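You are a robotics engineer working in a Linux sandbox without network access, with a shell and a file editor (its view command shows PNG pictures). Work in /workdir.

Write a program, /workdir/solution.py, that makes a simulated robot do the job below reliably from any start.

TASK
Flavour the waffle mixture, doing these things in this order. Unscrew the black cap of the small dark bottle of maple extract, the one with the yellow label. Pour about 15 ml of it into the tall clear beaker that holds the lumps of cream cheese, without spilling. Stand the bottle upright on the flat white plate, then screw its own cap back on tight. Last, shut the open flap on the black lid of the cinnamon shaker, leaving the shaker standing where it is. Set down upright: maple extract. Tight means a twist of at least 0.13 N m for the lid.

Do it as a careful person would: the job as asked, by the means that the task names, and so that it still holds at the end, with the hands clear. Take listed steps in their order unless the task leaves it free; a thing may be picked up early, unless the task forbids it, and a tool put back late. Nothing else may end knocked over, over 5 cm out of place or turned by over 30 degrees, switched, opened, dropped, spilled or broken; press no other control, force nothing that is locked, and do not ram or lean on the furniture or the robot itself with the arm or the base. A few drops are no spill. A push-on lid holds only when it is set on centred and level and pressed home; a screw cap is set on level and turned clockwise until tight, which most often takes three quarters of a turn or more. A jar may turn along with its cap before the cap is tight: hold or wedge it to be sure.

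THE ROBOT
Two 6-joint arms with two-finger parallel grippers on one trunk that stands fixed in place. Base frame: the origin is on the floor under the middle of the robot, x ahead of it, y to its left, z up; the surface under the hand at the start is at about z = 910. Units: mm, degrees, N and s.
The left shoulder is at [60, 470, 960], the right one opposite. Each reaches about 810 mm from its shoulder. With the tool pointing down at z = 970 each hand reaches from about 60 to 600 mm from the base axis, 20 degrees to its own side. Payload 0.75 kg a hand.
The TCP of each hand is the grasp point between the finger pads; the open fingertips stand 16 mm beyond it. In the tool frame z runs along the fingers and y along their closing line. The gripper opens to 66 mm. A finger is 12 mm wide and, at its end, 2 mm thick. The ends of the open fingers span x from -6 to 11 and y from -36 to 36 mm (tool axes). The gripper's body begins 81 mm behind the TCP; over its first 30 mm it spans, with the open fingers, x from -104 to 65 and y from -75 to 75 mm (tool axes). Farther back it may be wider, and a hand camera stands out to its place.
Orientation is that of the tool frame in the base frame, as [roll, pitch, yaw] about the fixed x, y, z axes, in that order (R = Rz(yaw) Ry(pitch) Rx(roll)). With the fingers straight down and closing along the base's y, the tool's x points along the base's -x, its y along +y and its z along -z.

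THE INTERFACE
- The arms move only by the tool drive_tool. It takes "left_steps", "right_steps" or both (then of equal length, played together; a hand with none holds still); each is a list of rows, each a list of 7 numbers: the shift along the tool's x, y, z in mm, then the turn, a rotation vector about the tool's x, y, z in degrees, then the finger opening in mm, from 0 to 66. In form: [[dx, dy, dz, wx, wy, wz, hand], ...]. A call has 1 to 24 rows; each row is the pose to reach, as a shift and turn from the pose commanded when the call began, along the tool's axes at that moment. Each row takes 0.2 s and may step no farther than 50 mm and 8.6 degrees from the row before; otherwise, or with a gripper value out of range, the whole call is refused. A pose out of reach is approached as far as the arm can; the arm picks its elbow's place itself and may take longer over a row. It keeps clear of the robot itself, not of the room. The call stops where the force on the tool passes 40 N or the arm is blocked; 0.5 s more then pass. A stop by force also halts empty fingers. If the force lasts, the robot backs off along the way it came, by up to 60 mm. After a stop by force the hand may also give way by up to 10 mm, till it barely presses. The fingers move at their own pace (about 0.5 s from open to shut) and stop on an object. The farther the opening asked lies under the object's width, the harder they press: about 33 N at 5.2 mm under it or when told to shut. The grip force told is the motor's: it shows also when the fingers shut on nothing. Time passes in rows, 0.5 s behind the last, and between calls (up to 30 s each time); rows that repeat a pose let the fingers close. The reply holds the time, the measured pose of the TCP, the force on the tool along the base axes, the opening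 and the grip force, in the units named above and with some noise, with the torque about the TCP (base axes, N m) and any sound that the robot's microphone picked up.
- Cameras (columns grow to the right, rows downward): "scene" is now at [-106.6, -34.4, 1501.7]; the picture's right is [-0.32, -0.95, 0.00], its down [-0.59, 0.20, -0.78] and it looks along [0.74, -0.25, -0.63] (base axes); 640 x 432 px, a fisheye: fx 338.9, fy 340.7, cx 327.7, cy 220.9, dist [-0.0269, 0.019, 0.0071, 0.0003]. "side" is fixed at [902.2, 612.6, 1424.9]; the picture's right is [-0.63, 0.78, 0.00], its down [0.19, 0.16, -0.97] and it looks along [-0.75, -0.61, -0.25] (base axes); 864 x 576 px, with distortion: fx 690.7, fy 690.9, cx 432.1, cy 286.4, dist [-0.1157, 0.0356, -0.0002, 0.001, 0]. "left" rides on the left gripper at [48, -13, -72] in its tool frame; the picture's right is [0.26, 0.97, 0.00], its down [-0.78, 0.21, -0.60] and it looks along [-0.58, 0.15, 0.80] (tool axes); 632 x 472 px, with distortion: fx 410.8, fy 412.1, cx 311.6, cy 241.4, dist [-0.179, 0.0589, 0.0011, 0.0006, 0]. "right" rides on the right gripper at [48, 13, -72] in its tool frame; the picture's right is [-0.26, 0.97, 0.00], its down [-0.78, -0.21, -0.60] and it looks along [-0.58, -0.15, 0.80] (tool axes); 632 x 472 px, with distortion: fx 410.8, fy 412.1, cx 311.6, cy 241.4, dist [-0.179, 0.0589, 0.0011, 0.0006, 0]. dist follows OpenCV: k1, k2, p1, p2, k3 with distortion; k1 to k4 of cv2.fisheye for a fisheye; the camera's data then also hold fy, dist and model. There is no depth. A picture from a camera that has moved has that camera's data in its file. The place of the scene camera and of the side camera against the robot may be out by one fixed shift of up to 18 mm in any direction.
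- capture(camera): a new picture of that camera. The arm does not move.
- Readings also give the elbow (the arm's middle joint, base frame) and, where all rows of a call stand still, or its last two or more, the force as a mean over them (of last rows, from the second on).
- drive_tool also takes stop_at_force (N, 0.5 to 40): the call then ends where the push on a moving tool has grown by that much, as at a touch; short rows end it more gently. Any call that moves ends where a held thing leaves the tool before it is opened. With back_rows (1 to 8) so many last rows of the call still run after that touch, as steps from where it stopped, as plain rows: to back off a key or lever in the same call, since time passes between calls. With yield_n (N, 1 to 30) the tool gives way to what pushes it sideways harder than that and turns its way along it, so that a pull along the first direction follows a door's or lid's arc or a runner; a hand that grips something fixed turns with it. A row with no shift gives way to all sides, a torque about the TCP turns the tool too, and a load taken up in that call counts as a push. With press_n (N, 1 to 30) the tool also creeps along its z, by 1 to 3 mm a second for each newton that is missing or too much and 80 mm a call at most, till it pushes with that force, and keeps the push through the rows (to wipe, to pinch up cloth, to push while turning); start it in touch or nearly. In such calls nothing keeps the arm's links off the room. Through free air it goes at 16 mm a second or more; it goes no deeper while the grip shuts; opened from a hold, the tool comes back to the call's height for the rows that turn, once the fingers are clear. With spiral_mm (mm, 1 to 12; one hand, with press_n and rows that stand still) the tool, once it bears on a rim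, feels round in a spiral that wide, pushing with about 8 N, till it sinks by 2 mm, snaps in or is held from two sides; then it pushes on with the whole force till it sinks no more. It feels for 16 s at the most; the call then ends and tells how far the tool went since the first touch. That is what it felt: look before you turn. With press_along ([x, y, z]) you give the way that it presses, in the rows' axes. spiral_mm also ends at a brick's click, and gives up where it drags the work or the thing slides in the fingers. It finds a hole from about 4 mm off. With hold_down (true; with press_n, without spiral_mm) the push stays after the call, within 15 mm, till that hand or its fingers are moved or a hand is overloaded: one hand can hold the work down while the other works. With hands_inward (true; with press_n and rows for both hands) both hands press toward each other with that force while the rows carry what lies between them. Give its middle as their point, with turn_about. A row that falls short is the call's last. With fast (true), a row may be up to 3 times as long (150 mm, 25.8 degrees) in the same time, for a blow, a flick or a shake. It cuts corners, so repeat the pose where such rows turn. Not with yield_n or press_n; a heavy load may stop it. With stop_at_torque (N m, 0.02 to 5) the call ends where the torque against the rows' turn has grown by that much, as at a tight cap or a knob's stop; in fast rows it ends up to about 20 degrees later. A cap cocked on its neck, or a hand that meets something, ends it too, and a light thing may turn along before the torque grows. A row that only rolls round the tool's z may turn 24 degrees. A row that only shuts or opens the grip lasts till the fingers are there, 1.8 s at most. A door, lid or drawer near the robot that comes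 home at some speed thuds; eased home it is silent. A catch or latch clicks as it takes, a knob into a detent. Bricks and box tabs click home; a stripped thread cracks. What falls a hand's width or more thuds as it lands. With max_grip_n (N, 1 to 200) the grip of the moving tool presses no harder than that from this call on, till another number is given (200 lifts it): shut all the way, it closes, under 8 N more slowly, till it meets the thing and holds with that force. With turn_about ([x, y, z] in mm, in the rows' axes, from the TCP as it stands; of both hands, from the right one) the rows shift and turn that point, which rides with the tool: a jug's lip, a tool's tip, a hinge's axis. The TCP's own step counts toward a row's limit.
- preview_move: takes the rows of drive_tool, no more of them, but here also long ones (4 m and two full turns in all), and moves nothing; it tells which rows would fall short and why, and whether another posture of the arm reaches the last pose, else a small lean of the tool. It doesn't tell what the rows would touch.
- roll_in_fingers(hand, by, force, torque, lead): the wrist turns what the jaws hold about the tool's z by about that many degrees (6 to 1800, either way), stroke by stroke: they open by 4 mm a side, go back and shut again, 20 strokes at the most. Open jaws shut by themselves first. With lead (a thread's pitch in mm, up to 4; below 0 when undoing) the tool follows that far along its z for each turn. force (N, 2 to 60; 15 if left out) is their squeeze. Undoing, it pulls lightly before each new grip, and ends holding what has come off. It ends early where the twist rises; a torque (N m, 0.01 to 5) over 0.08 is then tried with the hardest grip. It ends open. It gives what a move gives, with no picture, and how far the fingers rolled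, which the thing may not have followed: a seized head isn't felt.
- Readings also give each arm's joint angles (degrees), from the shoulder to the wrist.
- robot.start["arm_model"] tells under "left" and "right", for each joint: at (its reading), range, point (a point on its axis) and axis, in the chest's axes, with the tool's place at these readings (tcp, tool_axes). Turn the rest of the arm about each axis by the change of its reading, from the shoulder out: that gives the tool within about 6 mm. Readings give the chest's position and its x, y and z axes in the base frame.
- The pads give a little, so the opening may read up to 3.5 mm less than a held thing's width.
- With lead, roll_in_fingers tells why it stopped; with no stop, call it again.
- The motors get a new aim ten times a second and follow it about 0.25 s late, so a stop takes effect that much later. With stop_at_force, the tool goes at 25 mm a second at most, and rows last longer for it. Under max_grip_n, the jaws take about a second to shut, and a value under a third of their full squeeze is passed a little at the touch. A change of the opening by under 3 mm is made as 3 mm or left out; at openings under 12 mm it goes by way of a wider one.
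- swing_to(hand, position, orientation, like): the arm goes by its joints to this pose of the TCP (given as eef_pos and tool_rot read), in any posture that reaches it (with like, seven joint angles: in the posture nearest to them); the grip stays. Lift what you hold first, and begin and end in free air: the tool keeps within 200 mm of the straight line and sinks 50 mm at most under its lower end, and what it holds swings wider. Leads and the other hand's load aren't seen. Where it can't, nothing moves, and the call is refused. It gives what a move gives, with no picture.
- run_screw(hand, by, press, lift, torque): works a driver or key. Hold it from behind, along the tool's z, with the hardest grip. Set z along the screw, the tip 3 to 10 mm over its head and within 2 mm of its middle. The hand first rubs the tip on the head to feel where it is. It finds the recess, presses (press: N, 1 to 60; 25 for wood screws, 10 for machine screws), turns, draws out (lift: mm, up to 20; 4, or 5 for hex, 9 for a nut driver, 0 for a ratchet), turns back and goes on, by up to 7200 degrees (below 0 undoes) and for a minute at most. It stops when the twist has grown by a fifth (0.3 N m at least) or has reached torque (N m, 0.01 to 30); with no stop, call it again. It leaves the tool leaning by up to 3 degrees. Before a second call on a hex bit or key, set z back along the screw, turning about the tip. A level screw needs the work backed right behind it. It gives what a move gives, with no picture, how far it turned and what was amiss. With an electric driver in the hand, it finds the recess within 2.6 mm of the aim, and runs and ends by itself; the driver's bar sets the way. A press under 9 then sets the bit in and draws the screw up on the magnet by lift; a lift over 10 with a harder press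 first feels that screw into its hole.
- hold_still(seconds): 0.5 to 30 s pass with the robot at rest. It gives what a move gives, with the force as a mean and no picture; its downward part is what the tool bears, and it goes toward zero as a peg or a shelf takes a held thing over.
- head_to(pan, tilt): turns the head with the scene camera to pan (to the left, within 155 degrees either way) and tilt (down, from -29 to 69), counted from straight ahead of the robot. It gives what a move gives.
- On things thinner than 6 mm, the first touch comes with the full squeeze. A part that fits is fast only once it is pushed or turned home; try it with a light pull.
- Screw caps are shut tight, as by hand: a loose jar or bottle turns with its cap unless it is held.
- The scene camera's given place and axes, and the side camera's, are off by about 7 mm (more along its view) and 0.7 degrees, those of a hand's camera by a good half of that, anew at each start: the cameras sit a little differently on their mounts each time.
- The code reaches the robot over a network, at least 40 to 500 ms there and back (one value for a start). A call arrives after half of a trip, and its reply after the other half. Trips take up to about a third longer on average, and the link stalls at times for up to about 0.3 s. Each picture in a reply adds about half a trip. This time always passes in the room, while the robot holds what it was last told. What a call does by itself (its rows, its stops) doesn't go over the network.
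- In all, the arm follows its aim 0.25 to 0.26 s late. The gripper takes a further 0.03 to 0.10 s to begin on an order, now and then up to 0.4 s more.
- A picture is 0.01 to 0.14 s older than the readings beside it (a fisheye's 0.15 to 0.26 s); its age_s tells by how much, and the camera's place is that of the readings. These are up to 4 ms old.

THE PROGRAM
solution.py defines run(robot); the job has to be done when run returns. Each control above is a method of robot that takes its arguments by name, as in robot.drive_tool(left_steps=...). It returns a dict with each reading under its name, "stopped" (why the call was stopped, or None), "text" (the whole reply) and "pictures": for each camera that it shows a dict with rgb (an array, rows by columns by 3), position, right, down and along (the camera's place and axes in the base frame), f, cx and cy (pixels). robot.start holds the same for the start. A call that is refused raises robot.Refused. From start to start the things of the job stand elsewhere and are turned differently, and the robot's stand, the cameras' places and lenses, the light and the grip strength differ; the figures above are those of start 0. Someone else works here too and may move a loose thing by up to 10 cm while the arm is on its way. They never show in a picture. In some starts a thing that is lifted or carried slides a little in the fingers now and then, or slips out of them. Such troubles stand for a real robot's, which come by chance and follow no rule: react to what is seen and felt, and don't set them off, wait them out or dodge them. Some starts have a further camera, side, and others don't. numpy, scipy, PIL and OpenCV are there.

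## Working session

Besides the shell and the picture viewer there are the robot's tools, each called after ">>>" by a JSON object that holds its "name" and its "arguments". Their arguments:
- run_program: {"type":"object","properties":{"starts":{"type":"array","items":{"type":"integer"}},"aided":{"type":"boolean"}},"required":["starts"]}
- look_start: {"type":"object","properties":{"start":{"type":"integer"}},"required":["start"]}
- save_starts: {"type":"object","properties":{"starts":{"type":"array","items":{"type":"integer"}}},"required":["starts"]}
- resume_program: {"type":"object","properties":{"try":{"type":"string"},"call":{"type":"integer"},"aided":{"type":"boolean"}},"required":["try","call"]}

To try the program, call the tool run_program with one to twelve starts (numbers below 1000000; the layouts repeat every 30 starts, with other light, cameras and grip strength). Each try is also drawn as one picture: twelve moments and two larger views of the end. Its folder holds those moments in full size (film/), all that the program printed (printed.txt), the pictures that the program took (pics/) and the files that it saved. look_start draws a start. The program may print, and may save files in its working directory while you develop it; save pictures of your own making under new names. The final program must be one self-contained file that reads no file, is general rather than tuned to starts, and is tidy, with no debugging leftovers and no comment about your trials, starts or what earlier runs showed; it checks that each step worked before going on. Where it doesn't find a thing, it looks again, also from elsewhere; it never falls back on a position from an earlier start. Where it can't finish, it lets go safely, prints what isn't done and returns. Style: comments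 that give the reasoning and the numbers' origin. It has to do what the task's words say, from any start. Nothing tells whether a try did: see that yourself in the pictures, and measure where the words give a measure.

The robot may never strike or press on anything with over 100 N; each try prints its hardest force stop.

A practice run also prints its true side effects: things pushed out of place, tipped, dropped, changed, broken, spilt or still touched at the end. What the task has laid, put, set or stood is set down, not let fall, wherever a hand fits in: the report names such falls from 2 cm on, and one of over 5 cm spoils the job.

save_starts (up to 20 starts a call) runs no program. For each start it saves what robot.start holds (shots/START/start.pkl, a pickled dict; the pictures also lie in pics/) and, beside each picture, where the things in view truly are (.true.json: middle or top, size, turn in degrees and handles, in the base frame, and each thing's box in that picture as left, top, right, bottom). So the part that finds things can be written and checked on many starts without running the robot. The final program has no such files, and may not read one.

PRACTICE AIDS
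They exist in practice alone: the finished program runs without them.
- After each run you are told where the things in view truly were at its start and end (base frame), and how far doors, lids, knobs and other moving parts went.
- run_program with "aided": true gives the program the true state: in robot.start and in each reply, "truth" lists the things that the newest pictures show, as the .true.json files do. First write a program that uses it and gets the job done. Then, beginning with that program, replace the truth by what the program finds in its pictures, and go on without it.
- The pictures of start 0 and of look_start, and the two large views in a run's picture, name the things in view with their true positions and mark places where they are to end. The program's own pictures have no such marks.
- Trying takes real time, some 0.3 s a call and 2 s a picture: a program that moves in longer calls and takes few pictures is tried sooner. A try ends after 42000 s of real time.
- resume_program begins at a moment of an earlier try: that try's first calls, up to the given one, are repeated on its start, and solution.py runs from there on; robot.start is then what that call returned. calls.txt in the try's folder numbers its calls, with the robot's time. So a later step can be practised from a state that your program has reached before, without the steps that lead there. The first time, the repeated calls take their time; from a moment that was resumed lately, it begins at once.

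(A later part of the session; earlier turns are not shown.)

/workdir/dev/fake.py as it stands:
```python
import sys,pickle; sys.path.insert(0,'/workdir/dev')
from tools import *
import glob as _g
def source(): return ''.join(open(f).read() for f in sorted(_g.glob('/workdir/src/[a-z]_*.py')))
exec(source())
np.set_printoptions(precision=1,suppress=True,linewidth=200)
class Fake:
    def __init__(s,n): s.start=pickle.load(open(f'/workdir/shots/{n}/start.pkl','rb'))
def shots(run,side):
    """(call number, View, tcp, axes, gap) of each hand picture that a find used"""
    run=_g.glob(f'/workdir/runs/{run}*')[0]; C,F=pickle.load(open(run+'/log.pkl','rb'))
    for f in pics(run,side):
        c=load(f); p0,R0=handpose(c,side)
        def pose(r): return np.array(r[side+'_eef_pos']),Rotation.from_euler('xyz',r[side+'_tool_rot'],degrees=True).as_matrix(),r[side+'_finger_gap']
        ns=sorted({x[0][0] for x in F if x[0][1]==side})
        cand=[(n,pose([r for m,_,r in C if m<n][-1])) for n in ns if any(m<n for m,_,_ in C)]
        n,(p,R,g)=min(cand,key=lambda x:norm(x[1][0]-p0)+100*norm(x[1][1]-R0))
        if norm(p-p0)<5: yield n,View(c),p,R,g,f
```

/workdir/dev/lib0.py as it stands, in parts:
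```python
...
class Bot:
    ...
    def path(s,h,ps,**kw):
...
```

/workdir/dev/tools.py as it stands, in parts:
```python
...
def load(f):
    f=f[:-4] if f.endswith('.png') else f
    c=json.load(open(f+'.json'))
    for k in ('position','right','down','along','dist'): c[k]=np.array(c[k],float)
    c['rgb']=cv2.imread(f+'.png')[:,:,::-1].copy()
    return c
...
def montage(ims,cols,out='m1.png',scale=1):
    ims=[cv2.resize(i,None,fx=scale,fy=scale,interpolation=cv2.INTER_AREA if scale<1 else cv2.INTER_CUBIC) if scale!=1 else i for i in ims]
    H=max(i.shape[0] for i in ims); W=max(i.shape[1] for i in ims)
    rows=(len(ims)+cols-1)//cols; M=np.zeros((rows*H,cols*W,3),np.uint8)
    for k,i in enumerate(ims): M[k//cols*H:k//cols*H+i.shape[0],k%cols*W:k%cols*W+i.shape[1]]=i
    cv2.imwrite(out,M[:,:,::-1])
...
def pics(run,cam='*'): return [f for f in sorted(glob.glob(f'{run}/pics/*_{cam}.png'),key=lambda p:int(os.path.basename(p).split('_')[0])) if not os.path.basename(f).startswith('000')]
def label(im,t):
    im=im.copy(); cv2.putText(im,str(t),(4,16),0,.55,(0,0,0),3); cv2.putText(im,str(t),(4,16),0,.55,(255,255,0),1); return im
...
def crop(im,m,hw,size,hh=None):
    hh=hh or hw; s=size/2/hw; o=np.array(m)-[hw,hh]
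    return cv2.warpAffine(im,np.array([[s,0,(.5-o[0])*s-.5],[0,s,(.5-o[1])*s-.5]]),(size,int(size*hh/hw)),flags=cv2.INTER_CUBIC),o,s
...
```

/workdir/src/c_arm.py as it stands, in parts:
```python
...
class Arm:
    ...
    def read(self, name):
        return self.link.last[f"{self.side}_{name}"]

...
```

```bash
cd /workdir; for d in runs/023*; do echo $d; grep -v " CAP " $d/log.txt | cut -c1-190 | grep -v '^roll'; done
```

```text
runs/023_start11
   find (7, 'right') CAPPED 0.68 [562.9 -31.  914.8] d [ 6.1 -0.   4.8] lean [-0.4 -2. ]
   find (9, 'right') CAPPED 0.68 [559.9 -37.9 910.5] d [-0.7  2.3  2.1] lean [-1.3 -1.3]
   find (12, 'right') CAPPED 0.66 [555.6 -40.8 906.4] d [1.7 2.7 1.8] lean [-0.9 -0.9]
   find (15, 'right') CAPPED 0.52 [551.1 -44.8 902.5] d [-0.7 -0.4 -0.6] lean [0.3 0.2]
   fingers 0 16 right [547.1 -45.8 997.2] q [40.8 32.1 66.1  1.4 37.7 -1.7] lead [-0.1 -2.  -0.2  0.1 -0.3  0.3] gap 21.7 F [-0.8, 1.1, -0.4] T -0.04
   fingers 35 35 right [ 510.7 -447.7  993.4] q [  2.8  -3.9 119.3  -0.   19.6   0.5] lead [-0.1  0.3  0.  -0.   0.1  0.1] gap 35.6 F [0.0, -0.7, 2.6] T -0.03
   fingers 66 37 right [ 451.8 -450.  1058. ] q [  3.1 -19.5 122.2  -0.7  31.3   1.7] lead [-0.3 -0.9  0.2  0.7 -0.4 -1.1] gap 65.7 F [12.7, -0.1, 2.5] T 0.02
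   find (41, 'right') CAPPED 0.46 [ 504.1 -457.2  910.7] d [-25.8 -14.1   0.7] lean [3.  1.7]
   find (43, 'right') CAPPED 0.48 [ 525.5 -444.8  912.1] d [1.3 1.  0.8] lean [ 0. -0.]
   find (45, 'right') CAPPED 0.51 [ 525.6 -443.9  915.4] d [-0.   1.   3.3] lean [ 0.1 -0.1]
   find (52, 'right') CAPPED 0.52 [ 526.7 -445.1  911.7] d [ 0.7 -0.7 -3.7] lean [-0.2  0.2]
   fingers 0 53 right [ 524.3 -444.2 1007.7] q [ 3.  21.9 69.7  0.4 88.9 -0.4] lead [-0.1 -0.1  0.4 -0.  -0.2 -0. ] gap 21.6 F [4.7, 1.1, 6.2] T -0.03
== fetch_bottle call 55 t 94.5 real 144 maple  [506.0, -446.0, 1034.0] y23.0 t0 | lid [506.0, -446.0, 1074.0] y23.0 t0 | rel 0
   find (60, 'left') LABELLED 0.87 [130.2 -41.2 982. ] d [20.1  2.  -6.2] lean [2.2 1.7]
   find (64, 'left') LABELLED 0.93 [129.6 -42.3 985.7] d [-0.6 -1.1  3.7] lean [2.6 1.2]
   find (66, 'left') LABELLED 0.84 [127.3 -41.5 987.1] d [-2.2  0.8  1.5] lean [3.  0.9]
   fingers 0 70 left [ 127.4  -41.6 1018.2] q [ 81.   12.2 127.3  -5.  -51.1   6.1] lead [ 0.  -1.3  0.   0.  -0.2 -0.2] gap 35.6 F [2.2, -10.7, -0.2] T 0.01
== hand_to_left call 70 t 126.4 real 64 maple  [113.0, -44.0, 1031.0] y-62.0 t1 | lid [112.0, -44.0, 1071.0] y-62.0 t1 | rel 0
== unscrew call 73 t 136.6 real 14 maple  [112.0, -43.0, 1031.0] y-63.0 t1 | lid [111.0, -44.0, 1095.0] y-88.0 t3 | rel -25
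   fingers 35 88 right [ 520.6 -451.7  931.1] q [ 2.3 22.2 84.1  0.  72.3  0.1] lead [-0.1  0.5  0.5  0.2  0.1  0. ] gap 35.4 F [8.5, 0.9, 3.2] T -0.06
   fingers 66 90 right [ 521.1 -451.8 1029.5] q [ 2.2 19.1 69.9  0.2 89.   0.1] lead [-0.  -1.9  0.1 -0.  -0.1  0. ] gap 65.9 F [15.8, 1.3, 3.3] T 0.01
== park_cap call 90 t 166.0 real 41 maple  [112.0, -42.0, 1031.0] y-62.0 t1 | lid [529.0, -452.0, 919.0] y29.0 t0 | rel 91
   find (91, 'left') LABELLED 0.72 [126.3 -39.5 987.5] d [1.3 1.3 0. ] lean [3.1 0.4]
[29.9  1.4 -1.2] [-1.  0.  0.]
   find (94, 'right') BEAKER 0.90 [598.6 115.7 914.3] d [1.1 3.8 4.3] lean [ 0.7 -1.3]
mixing [605.0, 125.0, 1005.0] y98.0 t0 | rel 91
    98 left [ 633.1  165.6 1147.2] q [28.  25.2 56.1 -0.3 40.   0.3] lead [-0.2 -0.1 -1.5  0.3  0.3 -0.4] gap 35.4 F [-22.6, 12.4, -12.3] T 0.03
    99 left [ 635.   166.2 1157. ] q [ 27.9  25.5  54.3  -0.4  40.7 -34.4] lead [-0.  -2.5 -0.4  0.4 -0.5 -0.7] gap 35.4 F [-7.1, 4.8, -11.7] T -0.01
   find (100, 'right') LABELLED 0.59 [ 629.7  183.3 1140.6] d [-2.3 -5.1  3.5] lean [  7.6 -41.6]
   find (100, 'right') BEAKER 0.86 [598.7 116.4 914.2] d [ 0.1  0.7 -0. ] lean [ 0.5 -1.5]
axis [  7.6 -41.6  38.7] [  7.2 -40.4  40. ] maple  [630.0, 151.0, 1169.0] y-7.0 t49 | lid [529.0, -452.0, 919.0] y29.0 t0 | rel 36
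    104 left [ 639.1  172.  1162.5] q [ 27.   25.8  52.9   1.2  41.4 -36.4] lead [-0.1 -3.  -0.7 -0.2 -0.2  0.2] gap 35.4 F [-2.0, 0.3, -11.7] T -0.02
   find (105, 'right') LABELLED 0.60 [ 634.1  189.2 1146.1] d [-2.2 -4.9  3.5] lean [  7.2 -41.3]
maple  [634.0, 157.0, 1175.0] y-6.0 t49 | lid [529.0, -452.0, 919.0] y29.0 t0 | rel 35
    106 right [484.3  -8.1 980. ] q [47.5 31.4 67.8 -0.3 42.4  0.1] lead [ 0.1  0.1 -0.3  0.2 -0.6  0.3] gap 65.9 F [-9.7, -11.5, 0.1] T -0.03
   find (107, 'right') BEAKER 0.91 [601.  116.7 912.1] d [ 2.4  0.3 -2.1] lean [ 0.7 -0.9]
maple  [628.0, 158.0, 1180.0] y-19.0 t78 | lid [529.0, -452.0, 919.0] y29.0 t0 | rel 48
maple  [624.0, 159.0, 1179.0] y-28.0 t97 | lid [529.0, -452.0, 919.0] y29.0 t0 | rel 57
== x2 call 153 t 265.1 real 1747 maple  [622.0, 162.0, 1178.0] y-37.0 t115 | lid [529.0, -452.0, 919.0] y29.0 t0 | rel 66
runs/023_start8
   find (8, 'right') CAPPED 0.80 [351.6  22.8 890.3] d [ -1.1  -6.5 -19.7] lean [ 3. -2.]
   find (11, 'right') CAPPED 0.69 [367.5  11.2 905.2] d [-0.1  2.7 -4.8] lean [ 1.9 -0. ]
   find (14, 'right') CAPPED 0.71 [375.6  16.4 912.1] d [ 0.4  1.9 -0.3] lean [-2.  -0.9]
   find (16, 'right') CAPPED 0.81 [369.    8.2 905.8] d [-0.1  0.7  0.6] lean [0.8 0.4]
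   find (18, 'right') CAPPED 0.80 [370.2  11.5 907.8] d [-1.  -0.  -0.3] lean [0.6 0.2]
   fingers 0 19 right [ 367.4   10.5 1000.1] q [ 66.4  21.   84.2 -39.9  44.   59.8] lead [-0.2 -0.  -0.4  0.2 -0.3  0.2] gap 21.7 F [-3.8, -7.3, 1.3] T -0.18
   fingers 35 37 right [ 397.  -631.6  993. ] q [-25.8 -18.6 134.5   0.9  18.4  -0.4] lead [ 0.2  0.3 -0.  -2.3  0.1  2.1] gap 35.8 F [-4.5, 4.1, 0.3] T -0.05
   fingers 66 40 right [ 344.4 -604.3 1047.1] q [-25.8 -34.9 135.    1.3  34.6  -0.6] lead [ 0.1  0.6 -0.  -0.5  0.1  0.2] gap 65.7 F [-0.4, 1.9, 5.6] T 0.0
   find (44, 'right') CAPPED 0.63 [ 398.6 -630.9  906.3] d [  2.3 -30.6  -3.7] lean [ 1.1 -1.8]
   find (47, 'right') CAPPED 0.52 [ 405.4 -642.4  908.3] d [-0.6  0.5 -1.7] lean [0.1 0.4]
   find (49, 'right') CAPPED 0.54 [ 406.  -639.9  910. ] d [-0.   0.1  1.7] lean [-0.2  0.3]
   find (51, 'right') CAPPED 0.59 [ 405.5 -637.9  910.5] d [0.6 0.4 0.6] lean [-0.4  0.1]
   fingers 0 52 right [ 403.9 -637.4 1001.8] q [-26.    5.7  94.1   0.   80.9   0.5] lead [ 0.2  0.2  0.3 -0.2 -0.4  0.4] gap 21.4 F [1.8, -0.9, 9.3] T 0.05
== fetch_bottle call 54 t 83.8 real 127 maple  [386.0, -611.0, 1045.0] y-158.0 t0 | lid [386.0, -611.0, 1085.0] y-158.0 t0 | rel 0
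   find (59, 'left') LABELLED 0.90 [110.5 -37.1 981.4] d [-0.6  3.7 -5.9] lean [0.3 1.6]
   find (61, 'left') LABELLED 0.84 [110.6 -36.2 982.2] d [0.1 0.8 0.8] lean [0.4 0.4]
   find (63, 'left') LABELLED 0.66 [109.8 -35.6 983.8] d [-0.8  0.6  1.6] lean [0.7 0.2]
   fingers 0 66 left [ 109.9  -35.8 1015.3] q [ 84.5  11.5 129.1   0.4 -52.1   0.7] lead [-0.1 -1.5  0.1 -0.1 -0.7  0. ] gap 35.8 F [-0.3, -11.2, 0.3] T 0.05
== hand_to_left call 66 t 109.2 real 51 maple  [104.0, -33.0, 1030.0] y148.0 t2 | lid [103.0, -32.0, 1070.0] y148.0 t2 | rel 0
== unscrew call 69 t 118.8 real 14 maple  [104.0, -31.0, 1029.0] y149.0 t2 | lid [104.0, -30.0, 1094.0] y118.0 t2 | rel -31
   fingers 35 85 right [ 406.  -627.2  925.3] q [-25.3   8.9 105.1   1.9  65.8   0.3] lead [-0.4  0.5  0.7 -1.1 -0.6  0.2] gap 34.6 F [2.8, 3.3, 12.6] T 0.06
   fingers 66 87 right [ 407.6 -629.5 1021.1] q [-25.8   4.4  92.1   2.2  83.    1.1] lead [ 0.2 -1.8 -0.1 -0.4 -0.1  0.2] gap 66.0 F [3.3, -0.1, -7.9] T -0.05
== park_cap call 87 t 144.8 real 36 maple  [104.0, -31.0, 1031.0] y149.0 t2 | lid [413.0, -617.0, 919.0] y-155.0 t0 | rel 56
   find (88, 'left') LABELLED 0.58 [110.2 -33.3 984.2] d [ 0.2  1.9 -2.1] lean [1.  0.2]
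[32.1  0.5 -1.9] [-1.  0.  0.]
   find (91, 'right') BEAKER 0.82 [459.7  29.1 914.6] d [13.  22.1  4.6] lean [-0.1 -0.6]
mixing [450.0, 46.0, 1005.0] y-90.0 t0 | rel 56
    95 left [ 496.2   48.9 1147.6] q [43.9 15.2 71.5  0.3 34.7 -0.3] lead [-0.1 -0.3 -1.3 -0.3  0.2  0.2] gap 35.6 F [-13.1, 12.2, -9.7] T 0.02
    96 left [ 498.1   48.4 1156.5] q [ 43.9  15.3  70.1   0.   35.  -35. ] lead [-0.1 -2.3 -1.   0.1 -0.2 -0.2] gap 35.6 F [-1.1, 1.0, -8.6] T 0.01
   find (97, 'right') LABELLED 0.71 [ 511.5   54.3 1139.5] d [ 11.1 -17.9   4.4] lean [ -6.3 -40. ]
   find (97, 'right') BEAKER 0.80 [458.9  30.3 914.3] d [-0.8  1.2 -0.3] lean [ 0.2 -0.5]
axis [ -6.3 -40.   40.6] [ -4.5 -41.   39.8] maple  [492.0, 39.0, 1169.0] y177.0 t47 | lid [413.0, -617.0, 919.0] y-155.0 t0 | rel 28
    99 left [ 499.5   88.6 1162.3] q [ 39.7   9.9  76.7   6.5  34.  -42.9] lead [-0.1 -2.3 -1.3  0.1  0.3 -0. ] gap 35.6 F [0.6, -0.8, -9.2] T 0.03
   find (100, 'right') LABELLED 0.66 [ 510.4   91.2 1145. ] d [  8.4 -21.2   4.1] lean [ -6.4 -39.9]
maple  [495.0, 79.0, 1175.0] y177.0 t47 | lid [413.0, -617.0, 919.0] y-155.0 t0 | rel 28
    101 right [ 353.8 -102.2  980.1] q [ 51.6   2.4 111.2  -1.2  28.2   2.2] lead [ 0.2  0.3 -0.8  1.  -0.1 -0.4] gap 66.0 F [-7.5, -10.3, -0.4] T 0.05
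   find (102, 'right') BEAKER 0.84 [460.7  32.4 912.6] d [ 1.8  2.  -1.7] lean [-0.3 -0.5]
maple  [489.0, 80.0, 1179.0] y151.0 t76 | lid [413.0, -617.0, 919.0] y-155.0 t0 | rel 54
maple  [486.0, 82.0, 1177.0] y133.0 t95 | lid [413.0, -617.0, 919.0] y-155.0 t0 | rel 72
== x2 call 148 t 221.0 real 1328 maple  [485.0, 84.0, 1175.0] y115.0 t113 | lid [413.0, -617.0, 919.0] y-155.0 t0 | rel 90
```

```bash
cd /workdir; cat > dev/t17.py <<'E'
exec(open('/workdir/dev/fake.py').read())
run=_g.glob('/workdir/runs/'+sys.argv[1]+'*')[0]; fs=pics(run,'right')[-27:]
montage([label(load(f)['rgb'],os.path.basename(f)) for f in (fs[2],fs[-12])],2,'m1.png')
tl=[l.split()[3] for l in open(run+'/log.txt') if l.startswith('roll')]
ims=[label(crop(load(f)['rgb'],(int(sys.argv[2]),int(sys.argv[3])),85,300,55)[0],t) for f,t in zip(fs[-22:],tl)][2:]
montage(ims,5,'m2.png')
E
python3 dev/t17.py 023_start8 300 255
```

```text
(no output)
```

View /workdir/m1.png

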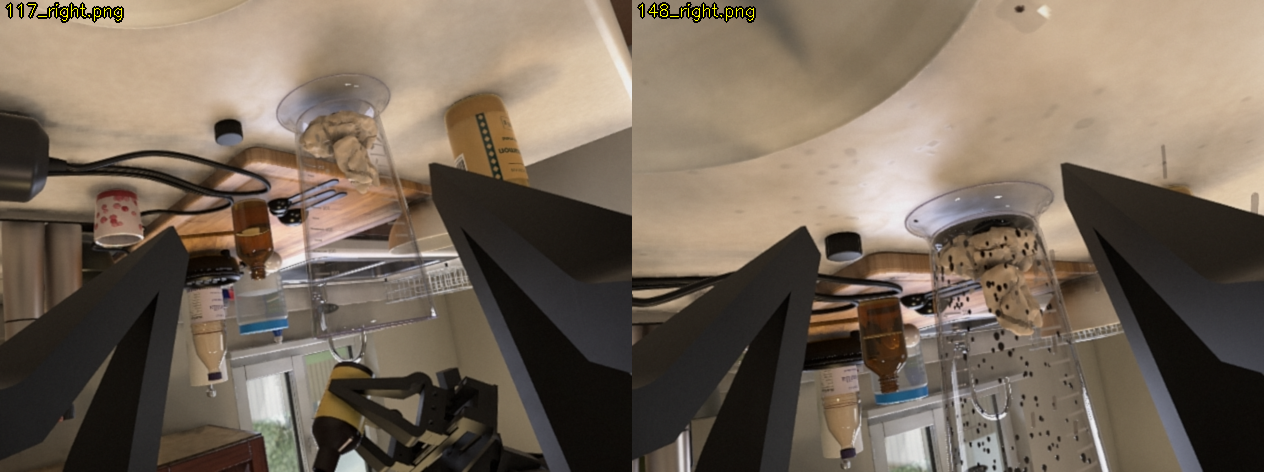

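```bash
cd /workdir; ls; ls src dev runs; wc -l src/*; cat src/a_head.py src/b_vision.py
```

```text
dev
m1.png
m2.png
pics
runs
shots
solution.py
src
start0
tab.py
dev:
build.py
common.py
e1.py
e10.py
e11.py
e12.py
e13.py
e2.py
e3.py
e4.py
e5.py
e6.py
e7.py
e8.py
e9.py
fake.py
fit0.py
hooks.py
kin0.py
lib0.py
link0.py
mont.py
t1.py
t10.py
t11.py
t12.py
t13.py
t14.py
t15.py
t16.py
t17.py
t2.py
t3.py
t4.py
t5.py
t6.py
t7.py
t8.py
t9.py
tools.py
x1.py
x2.py

runs:
002_start5
003_start5
004_start5
005_start5
006_start5
007_start5
008_start5
009_start5
010_start5
011_start5
012_start5
013_start5
014_start5
015_start5
016_start5
017_start5
018_start5
019_start5
020_start11
020_start5
021_start5
021_start8
022_start8
023_start11
023_start8

src:
a_head.py
b_vision.py
c_arm.py
d_job.py
   71 src/a_head.py
  345 src/b_vision.py
  298 src/c_arm.py
  253 src/d_job.py
  967 total
"""Flavour the waffle mixture with maple extract.

The right hand lifts the bottle by its cap, the left hand holds its body while the cap is
unscrewed and then pours, watched by the right hand's camera. The right hand takes the open
bottle back by its neck, stands it on the plate and screws the cap on. The left hand shuts the
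shaker's flap.

Units are mm, degrees and newtons; places are in the robot's base frame.
"""
import itertools
import math

import cv2
import numpy as np
from scipy.spatial.transform import Rotation

UP = np.array([0.0, 0.0, 1.0])
COUNTER = 910.0  # height of the work top, as given


class Trouble(Exception):
    """A step has failed in a way that trying again has not mended."""


# ---------------------------------------------------------------------------------- geometry

def norm(v):
    return float(np.linalg.norm(v))


def unit(v):
    v = np.asarray(v, float)
    return v / (np.linalg.norm(v, axis=-1, keepdims=True) + 1e-12)


def flat(v):
    return np.array([v[0], v[1], 0.0])


def at_height(p, z):
    return np.array([p[0], p[1], z], float)


def heading(azimuth):
    return np.array([math.cos(math.radians(azimuth)), math.sin(math.radians(azimuth)), 0.0])


def bearing(v):
    return math.degrees(math.atan2(v[1], v[0]))


def matrix(rotation_vector):
    return Rotation.from_rotvec(rotation_vector, degrees=True).as_matrix()


def vector(rotation_matrix):
    return Rotation.from_matrix(rotation_matrix).as_rotvec(degrees=True)


def between(a, b):
    """The shortest rotation that takes direction a to direction b."""
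    return Rotation.align_vectors([b], [a])[0].as_matrix()


def aim(azimuth, pitch, roll=0.0):
    """Tool axes with the fingers toward azimuth, pitch under the horizon; at roll 0 they close
    level and the camera is underneath."""
    z = heading(azimuth) * math.cos(math.radians(pitch)) - UP * math.sin(math.radians(pitch))
    y = heading(azimuth + 90)
    return np.column_stack([np.cross(y, z), y, z]) @ matrix(UP * roll)


# ------------------------------------------------------------------------------------ vision
# Every thing of the job is a body of revolution. It is found by laying its outline over the
# picture and asking each piece of the outline for the kind of edge that belongs there.

DARK, YELLOW, TAN, GREY, GLASSY, WHITE = range(6)  # what lies on the inner side of an edge


class Shape:
    """profile: (radius, height, edge kind of the stretch that begins there), from the foot up.
    rings: (radius, height, kind, side, arc), level circles whose inner side is above (-1), below
    (1) or toward the axis (0), seen within arc degrees of their nearest point.
    filling: rates what lies inside the outline, from 0 to 1."""

    def __init__(self, profile, rings=(), step=2.5, filling=None):
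        self.profile = np.array([p[:2] for p in profile], float).reshape(-1, 2)
        self.kinds = [p[2] for p in profile]
        self.rings, self.step, self.filling = rings, step, filling
        self.middle = max([p[1] for p in list(profile) + list(rings)]) / 2
        self.known = {}

    def outline(self, out, up):
        """Points, outward directions and kinds of the edges seen from (out, 0, up)."""
        key = (round(math.degrees(math.atan2(up - self.middle, out))),
               round(20 * math.log(math.hypot(out, up - self.middle))))
            self.known[key] = self.trace(np.array([max(out, 1.0), 0.0, up]))

    def trace(self, eye):
        parts = []

        def add(radius, height, angle, tangent, outward, kind):
            """tangent and outward are given as (radial, around, up)."""
            radius, height, angle = np.broadcast_arrays(radius, height, angle)
            c, s = np.cos(angle), np.sin(angle)
            turned = [np.column_stack([v[0] * c - v[1] * s, v[0] * s + v[1] * c, v[2] + 0 * c])
                      for v in (tangent, outward)]
            parts.append((np.column_stack([radius * c, radius * s, height]), *turned,
                          np.full(len(c), kind)))

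        def around(radius):
            return np.linspace(-np.pi, np.pi, 2 * int(np.pi * radius / self.step), endpoint=False)

        runs = np.diff(self.profile, axis=0)
        normals = unit(runs[:, ::-1] * [1, -1])
        for i, (run, normal) in enumerate(zip(runs, normals)):
            radius, height = self.profile[i]
            if self.kinds[i] is None:
                continue
            # A cone's limb lies where its normal is square to the line of sight.
            grazing = normal[0] * radius + normal[1] * (height - eye[2])
            if abs(grazing) < abs(normal[0] * eye[0]):
                count = max(1, int(norm(run) / self.step))
                along = (np.arange(count) + 0.5) / count
                for side in (-1, 1):
                    add(radius + along * run[0], height + along * run[1],
                        side * math.acos(grazing / (normal[0] * eye[0])),
                        (run[0], 0, run[1]), (normal[0], 0, normal[1]), self.kinds[i])
            # A convex corner shows where only one of its two faces looks at the eye.
            if i and runs[i - 1, 0] * run[1] > runs[i - 1, 1] * run[0]:
                angle = around(radius)
                before, after = (n[0] * (eye[0] * np.cos(angle) - radius) + n[1] * (eye[2] - height)
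                                 for n in (normals[i - 1], normal))
                mean = normals[i - 1] + normal
                add(radius, height, angle[before * after < 0], (0, 1, 0), (mean[0], 0, mean[1]),
                    self.kinds[i])
        limbs = sum(len(part[0]) for part in parts)
        for radius, height, kind, side, arc in self.rings:
            angle = around(radius)
            add(radius, height, angle[np.abs(angle) <= math.radians(arc)], (0, 1, 0),
                (1 - abs(side), 0, side), kind)

        points, tangents, outward, kinds = map(np.concatenate, zip(*parts))
        sight = unit(eye - points)
        across = unit(np.cross(tangents, sight))
        across *= np.sign((across * outward).sum(1))[:, None]
        painted = np.arange(len(points)) >= limbs
        seen = np.ones(len(points), bool)
        if len(self.profile):  # drop edges that have the body itself before or behind them
            ray = points[:, None] + sight[:, None] * np.arange(-90, 90, 1.5)[:, None]
            heights = self.profile[:, 1] + 1e-6 * np.arange(len(self.profile))
            wall = np.interp(ray[..., 2], heights, self.profile[:, 0], left=0, right=0)
            inside = np.hypot(ray[..., 0], ray[..., 1]) < wall - 0.4
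            seen = ~inside[:, 61:].any(1) & (painted | ~inside.any(1))
        return points[seen], across[seen], kinds[seen]


def ring(radius, height, angles):
    return np.array([heading(a) * radius + UP * height for a in angles])


def middle_of(values):
    """The median along the last axis, with unseen values counted as low."""
    return np.median(np.nan_to_num(values, nan=-9), -1)


def ramp(value, bad, good):
    return np.clip((value - bad) / (good - bad), 0.1, 1)


def holds_cheese(view, place):
    """Pale, slightly warm lumps fill the lowest 40 mm of the beaker, over its cold grey foot.
    The wooden board is far warmer than either."""
    lumps = place(np.vstack([ring(12, 28, range(0, 360, 60)), ring(18, 22, (-50, 0, 50))]))
    foot = place(ring(41, 4, range(-60, 61, 20)))
    warmth = np.nan_to_num(view.at(view.warmth, lumps))
    warmer = middle_of(warmth) + middle_of(-view.at(view.warmth, foot))
    beside = np.nan_to_num(view.at(view.warmth, place(ring(60, 0, range(-105, 106, 15)))))
    return (ramp(warmer, 0, 0.04) * ramp(np.sort(warmth)[..., -3], 0.2, 0.14)
            * ramp((beside < 0.08).mean(-1), 0.4, 0.9)
            * ramp(middle_of(view.at(view.light, lumps)), 0.25, 0.45))


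def is_plate(view, place):
    """The plate is pale all over, and its near rim casts a shadow, which a paper does not."""
    face = place(np.vstack([ring(35, 8, range(0, 360, 45)), ring(70, 15, range(0, 360, 20))]))
    pale = (view.at(view.light, face) > 0.7) & (view.at(view.warmth, face) < 0.08)
    rim, under = (view.at(view.light, place(ring(radius, 19, range(-50, 51, 10)))) for radius in (76, 91))
    return ramp(pale.mean(-1), 0, 0.7) * ramp(middle_of(1 - under / (rim + 0.01)), 0, 0.12)


# Sizes are measured from pictures of the things themselves.
BOTTLE_RADIUS, BOTTLE_HEIGHT, CAPPED_HEIGHT, CAP_HEIGHT = 20.0, 91.0, 94.0, 18.0
GLASS = [(0, 0, DARK), (17.6, 0, DARK), (20.1, 2.5, DARK), (20.1, 6.3, YELLOW), (20.1, 55.2, DARK),
         (18.7, 61.6, DARK), (15.1, 65.6, DARK), (11.9, 69.5, DARK), (8.5, 74, DARK)]
LABEL = [(20.1, 6.3, YELLOW, -1, 65), (20.1, 55.2, YELLOW, 1, 65)]
CAPPED = Shape(GLASS + [(8.5, 76.3, DARK), (11.3, 76.3, DARK), (11.3, 93, DARK), (10.3, 94, DARK),
                        (0, 94, None)], LABEL)
UNCAPPED = Shape(GLASS + [(8.5, 91, DARK), (0, 91, None)], LABEL)
LABELLED = Shape([(20.1, 6.3, YELLOW), (20.1, 55.2, None)], LABEL)  # shows among black fingers too
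CAP = Shape([(0, 0, DARK), (11.3, 0, DARK), (11.3, 16.8, DARK), (10.3, 17.8, DARK), (0, 17.8, None)],
            step=1.5)
BEAKER_RADIUS, BEAKER_HEIGHT = 58.0, 190.0  # with the spout
BEAKER = Shape([(35.5, 25, GLASSY), (43, 115, None)], [(50, 1, GREY, 0, 110)], 4, holds_cheese)
PLATE_RADIUS, PLATE_HEIGHT, PLATE_FLOOR = 85.0, 20.0, 7.0
PLATE = Shape([], [(83.5, 19, WHITE, 0, 180)], 6, is_plate)
PLATE_RIM = Shape([], PLATE.rings, 4)
SHAKER_RADIUS, SHAKER_HEIGHT, FLAP_LENGTH = 31.0, 131.0, 33.0
SHAKER = Shape([(0, 0, TAN), (30.5, 2, TAN), (30.5, 98, None), (31, 106, DARK), (31, 130, DARK),
                (0, 130, None)], [(31, 106, DARK, -1, 65)], step=4)
# A finger's outline, as seen from its hand's camera: the far edge, the tip and the outer near
# edge. Each is two ends in tool axes, with y counted outward from the pad, and its outer side.
FINGER = [((-1.5, 0.2, 14), (-14.9, 3.8, -24), (-1, 0, 0)), ((1, 0, 16), (7, 0, 16), (0, 0, 1)),
          ((9.5, 3.1, 14), (16.2, 17.2, -19), (0, 1, 0))]


class Found:
    def __init__(self, foot, axis, score):
        self.foot, self.axis, self.score = foot, axis, score

    def point(self, height):
        return self.foot + self.axis * height


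class View:
    """One picture with its camera, and a map for each kind of edge."""

    def __init__(self, picture):
        self.camera = picture
        self.eye = np.array(picture["position"], float)
        self.axes = np.array([picture[k] for k in ("right", "down", "along")], float)
        self.focal = float(picture["f"])
        # Colours count relative to the brightest third of the picture, which is the pale
        # counter or wall: that takes out the exposure and the colour cast.
        rgb = cv2.GaussianBlur(np.asarray(picture["rgb"], np.float32), (0, 0), 0.7)
        sparse = rgb[::4, ::4].reshape(-1, 3)
        pale = sparse[sparse.min(1) >= np.percentile(sparse.min(1), 70)]
        self.rgb = rgb / np.maximum(np.median(pale, axis=0), 20)
        r, g, b = cv2.split(self.rgb)
        self.light, self.warmth = self.rgb.mean(2), (r - b) / (r + b + 0.3)
        # Faint edges are sought among pale things alone, or any cord would outshine them.
        faint = np.where(self.light > 0.3, np.log(self.light + 0.05), np.nan).astype(np.float32)
        # Each map is scaled so that a plain edge of its kind is a step of about 1.
        self.maps = {DARK: -2.5 * np.sqrt(np.minimum(self.rgb.max(2), 1) + 0.03),
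                     YELLOW: 12 * np.maximum((g - b) / (g + b + 0.15)
                                             - 1.2 * np.maximum(r - g, 0) / (r + g + 0.15), 0),
                     TAN: 7 * self.warmth, GREY: -8 * faint, GLASSY: -12 * faint, WHITE: 10 * faint}

    def project(self, points):
        x, y, z = np.moveaxis((points - self.eye) @ self.axes.T, -1, 0)
        k = self.camera["dist"]
        if self.camera["model"] == "fisheye":
            radius = np.hypot(x, y) + 1e-9
            angle = np.arctan2(radius, z)
            s = angle * angle
            scale = angle * (1 + s * (k[0] + s * (k[1] + s * (k[2] + s * k[3])))) / radius
            u, v = x * scale, y * scale
        else:
            x, y = x / np.maximum(z, 1e-3), y / np.maximum(z, 1e-3)
            s = np.minimum(x * x + y * y, 2.5)
            scale = 1 + s * (k[0] + s * (k[1] + s * k[4]))
            u = x * scale + 2 * k[2] * x * y + k[3] * (s + 2 * x * x)
            v = y * scale + k[2] * (s + 2 * y * y) + 2 * k[3] * x * y
        return np.stack([self.focal * u + self.camera["cx"],
                         self.camera["fy"] * v + self.camera["cy"]], -1)

    def finger_offset(self, tcp, axes, gap):
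        """How far, in tool axes, the hand's own fingers seem to be from their place; and a score."""
        points, across = [], []
        for side, line in itertools.product((-1, 1), FINGER):
            start, end, outward = np.array(line) * [1, side, 1] @ axes.T
            points.append(tcp + side * gap / 2 * axes[:, 1] + np.linspace(start, end, 16))
            normal = unit(np.cross(end - start, self.eye - points[-1]))
            across.append(normal * np.sign(normal @ outward)[:, None])
        points = np.concatenate(points)
        across = self.lay(points, np.concatenate(across))[1]
        offset = np.zeros(3)
        for step, count, cap in ((1.5, 10, 1), (0.4, 5, 1), (0.12, 5, 9)):
            grid = offset + step * np.array(list(itertools.product(range(-count, count + 1), repeat=3)))
            strength = np.nan_to_num(self.edges(self.project(points + (grid @ axes.T)[:, None]), across[None],
                                                np.full(len(points), DARK), 3 * step + 1))
            best = np.argmax(np.clip(strength, -0.5, cap).mean(1))
            offset = grid[best]
        return offset, float((strength[best] > 0.3).mean())

    def hide_fingers(self, tcp, axes, gap):
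        """Blank the hand's own fingers: two wedges that widen from the tips backward."""
        height, width = self.rgb.shape[:2]
        c = self.camera
        pixels = np.stack(np.meshgrid(np.arange(1.5, width, 4), np.arange(1.5, height, 4)), -1)
        lens = np.array([[c["f"], 0, c["cx"]], [0, c["fy"], c["cy"]], [0, 0, 1]], float)
        plane = cv2.undistortPoints(pixels.reshape(-1, 1, 2), lens, np.array(c["dist"], float))[:, 0]
        rays = unit(np.column_stack([plane, np.ones(len(plane))])) @ self.axes @ axes
        x, y, z = ((self.eye - tcp) @ axes + rays[:, None] * np.arange(20, 125, 2)[:, None]).T
        back, out = 17 - z, np.abs(y) - gap / 2
        hit = ((back > 0) & (out > 0.1 * back - 1) & (out < 3 + 0.43 * back)
               & (x > -1 - 0.35 * back) & (x < 9 + 0.21 * back)).any(0)
        hit = cv2.dilate(hit.reshape(pixels.shape[:2]).astype(np.uint8), np.ones((3, 3)))
        hidden = cv2.resize(hit, (width, height), interpolation=cv2.INTER_NEAREST) > 0
        for image in (self.light, self.warmth, self.maps[DARK]):
            image[hidden] = np.nan

    @staticmethod
    def sample(image, pixels):
        """Values at an array of pixel places; NaN where nothing is seen."""
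        places = np.clip(pixels, -9, 9999).astype(np.float32).reshape(-1, pixels.shape[-2], 2)
        values = cv2.remap(image, places, None, cv2.INTER_LINEAR, borderValue=(math.nan,) * 4)
        return values.reshape(pixels.shape[:-1] + image.shape[2:])

    def at(self, image, points):
        return self.sample(image, self.project(points))

    def edges(self, pixels, across, kinds, width):
        """How well an edge of each point's kind lies at pixels[..., point, :]."""
        strength = np.zeros(pixels.shape[:-1], np.float32)
        for kind in np.unique(kinds):
            here = pixels[..., kinds == kind, :]
            step = across[..., kinds == kind, :] * width
            strength[..., kinds == kind] = (self.sample(self.maps[kind], here - step)
                                            - self.sample(self.maps[kind], here + step))
        return strength

    def lay(self, points, outward):
        pixels = self.project(points)
        return pixels, unit(self.project(points + 0.1 * outward) - pixels)

    def rate(self, shape, place, strength, kinds):
        """One score in 0..1: every kind of edge has to be there, and enough of it in sight."""
        score = 1.0
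        for kind in np.unique(kinds):
            part = np.clip(strength[..., kinds == kind], -0.5, 1)
            seen = np.maximum(np.isfinite(part).sum(-1), 0.5 * part.shape[-1])
            score = score * np.maximum(np.nansum(part, -1) / seen, 0.01)
        return score ** (1 / len(np.unique(kinds))) * (shape.filling(self, place) if shape.filling else 1)

    def frame(self, foot, axis):
        """Axes at a thing's foot: toward the eye, sideways, along its axis."""
        toward = unit(self.eye - foot - ((self.eye - foot) @ axis) * axis)
        return np.array([toward, np.cross(axis, toward), axis])

    def search(self, shape, centre, axis, reach, rise, allowed, count):
        """The best few places within reach of centre across the axis, and rise along it."""
        frame = self.frame(centre, axis)
        out, _, up = frame @ (self.eye - centre)
        pixel = math.hypot(out, up - shape.middle) / self.focal  # mm that one pixel spans
        step = max(2 * pixel, reach / 70, 1.5)
        feet, scores = [], []
        for distance in np.arange(max(out - reach, step), out + reach, step):
            angle = np.arange(-np.pi, np.pi, step / distance)
            toward = np.outer(np.cos(angle), frame[0]) + np.outer(np.sin(angle), frame[1])
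            level = self.eye - up * axis - distance * toward
            keep = (np.linalg.norm(level - centre, axis=1) <= reach) & allowed(level)
            if not keep.any():
                continue
            toward, level = toward[keep], level[keep]
            frames = np.stack([toward, np.cross(axis, toward), axis + 0 * toward], 1)
            for lift in np.linspace(-rise, rise, 2 * int(rise / max(step, 4)) + 1) if rise > step else [0]:
                points, outward, kinds = shape.outline(distance, up - lift)
                feet.append(level + lift * axis)

                def place(local):
                    return local @ frames + feet[-1][:, None]

                pixels, across = self.lay(place(points[::2]), outward[::2] @ frames)
                strength = self.edges(pixels, across, kinds[::2], max(1.6, 0.8 * step / pixel))
                scores.append(self.rate(shape, place, strength, kinds[::2]))
        if not feet:
            return []
        feet, scores, best = np.concatenate(feet), np.concatenate(scores), []
        for _ in range(count):
            best.append(feet[np.argmax(scores)])
            scores[np.linalg.norm(feet - best[-1], axis=1) < 3 * step + 2] = 0
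        return best

    def fit(self, shape, foot, axis, lean, rise):
        """Move the outline onto the nearest edges. lean (degrees) and rise (mm) tell how far the
        axis and the height may plausibly be off."""
        foot0, axis0 = foot, axis
        pixel = norm(self.eye - foot - axis * shape.middle) / self.focal
        widest, width = min(10.0, 2 + 3 / pixel), 1.4 + 0.3 / pixel
        for span in (*np.geomspace(widest, 2.5, 5), 2.5, 0):
            frame = self.frame(foot, axis)
            local, outward, kinds = shape.outline(*(frame @ (self.eye - foot))[::2])
            points = foot + local @ frame
            pixels, across = self.lay(points, outward @ frame)
            if not span:
                strength = self.edges(pixels, across, kinds, width)
                return Found(foot, axis, float(self.rate(shape, lambda p: foot + p @ frame, strength, kinds)))
            offsets = np.arange(-span, span + 0.01, 0.25)
            strength = np.nan_to_num(self.edges(pixels + offsets[:, None, None] * across, across[None],
                                                kinds, 0.8 * width))
            peak = np.argmax(strength * np.exp(-0.5 * (offsets[:, None] / span) ** 2), 0)
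            weight = np.clip(strength[peak, np.arange(len(peak))], 0, 1)
            # Five small motions: three shifts and two leans about the middle.
            arm = local - [0, 0, shape.middle]
            motions = [*frame, *(np.outer(arm[:, 2], frame[i]) - np.outer(arm[:, i], axis) for i in (0, 1))]
            slopes = np.array([((self.project(points + 0.001 * m) - pixels) * across).sum(1) / 0.001
                               for m in motions]).T
            stiffness = (2 / np.array([40, 40, rise, math.radians(lean), math.radians(lean)])) ** 2
            home = np.r_[frame @ (foot0 - foot), frame[:2] @ (axis0 - axis)]
            change = np.zeros(5)
            for scale in np.geomspace(span, 0.7, 6):
                w = weight / (1 + ((offsets[peak] - slopes @ change) / scale) ** 2)
                change = np.linalg.solve(slopes.T @ (slopes * w[:, None]) + np.diag(stiffness),
                                         slopes.T @ (w * offsets[peak]) + stiffness * home)
            middle = foot + axis * shape.middle + change[:3] @ frame
            axis = unit(axis + change[3:] @ frame[:2])
            foot = middle - axis * shape.middle

    def find(self, shape, centre, reach, axis=UP, lean=3.0, rise=12.0, allowed=lambda feet: True):
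        starts = self.search(shape, np.asarray(centre, float), axis, reach, rise, allowed, 4)
        fits = [self.fit(shape, foot, axis, lean, max(rise, 1.0)) for foot in starts]
        return max(fits, key=lambda f: f.score, default=Found(centre, axis, 0.0))
```

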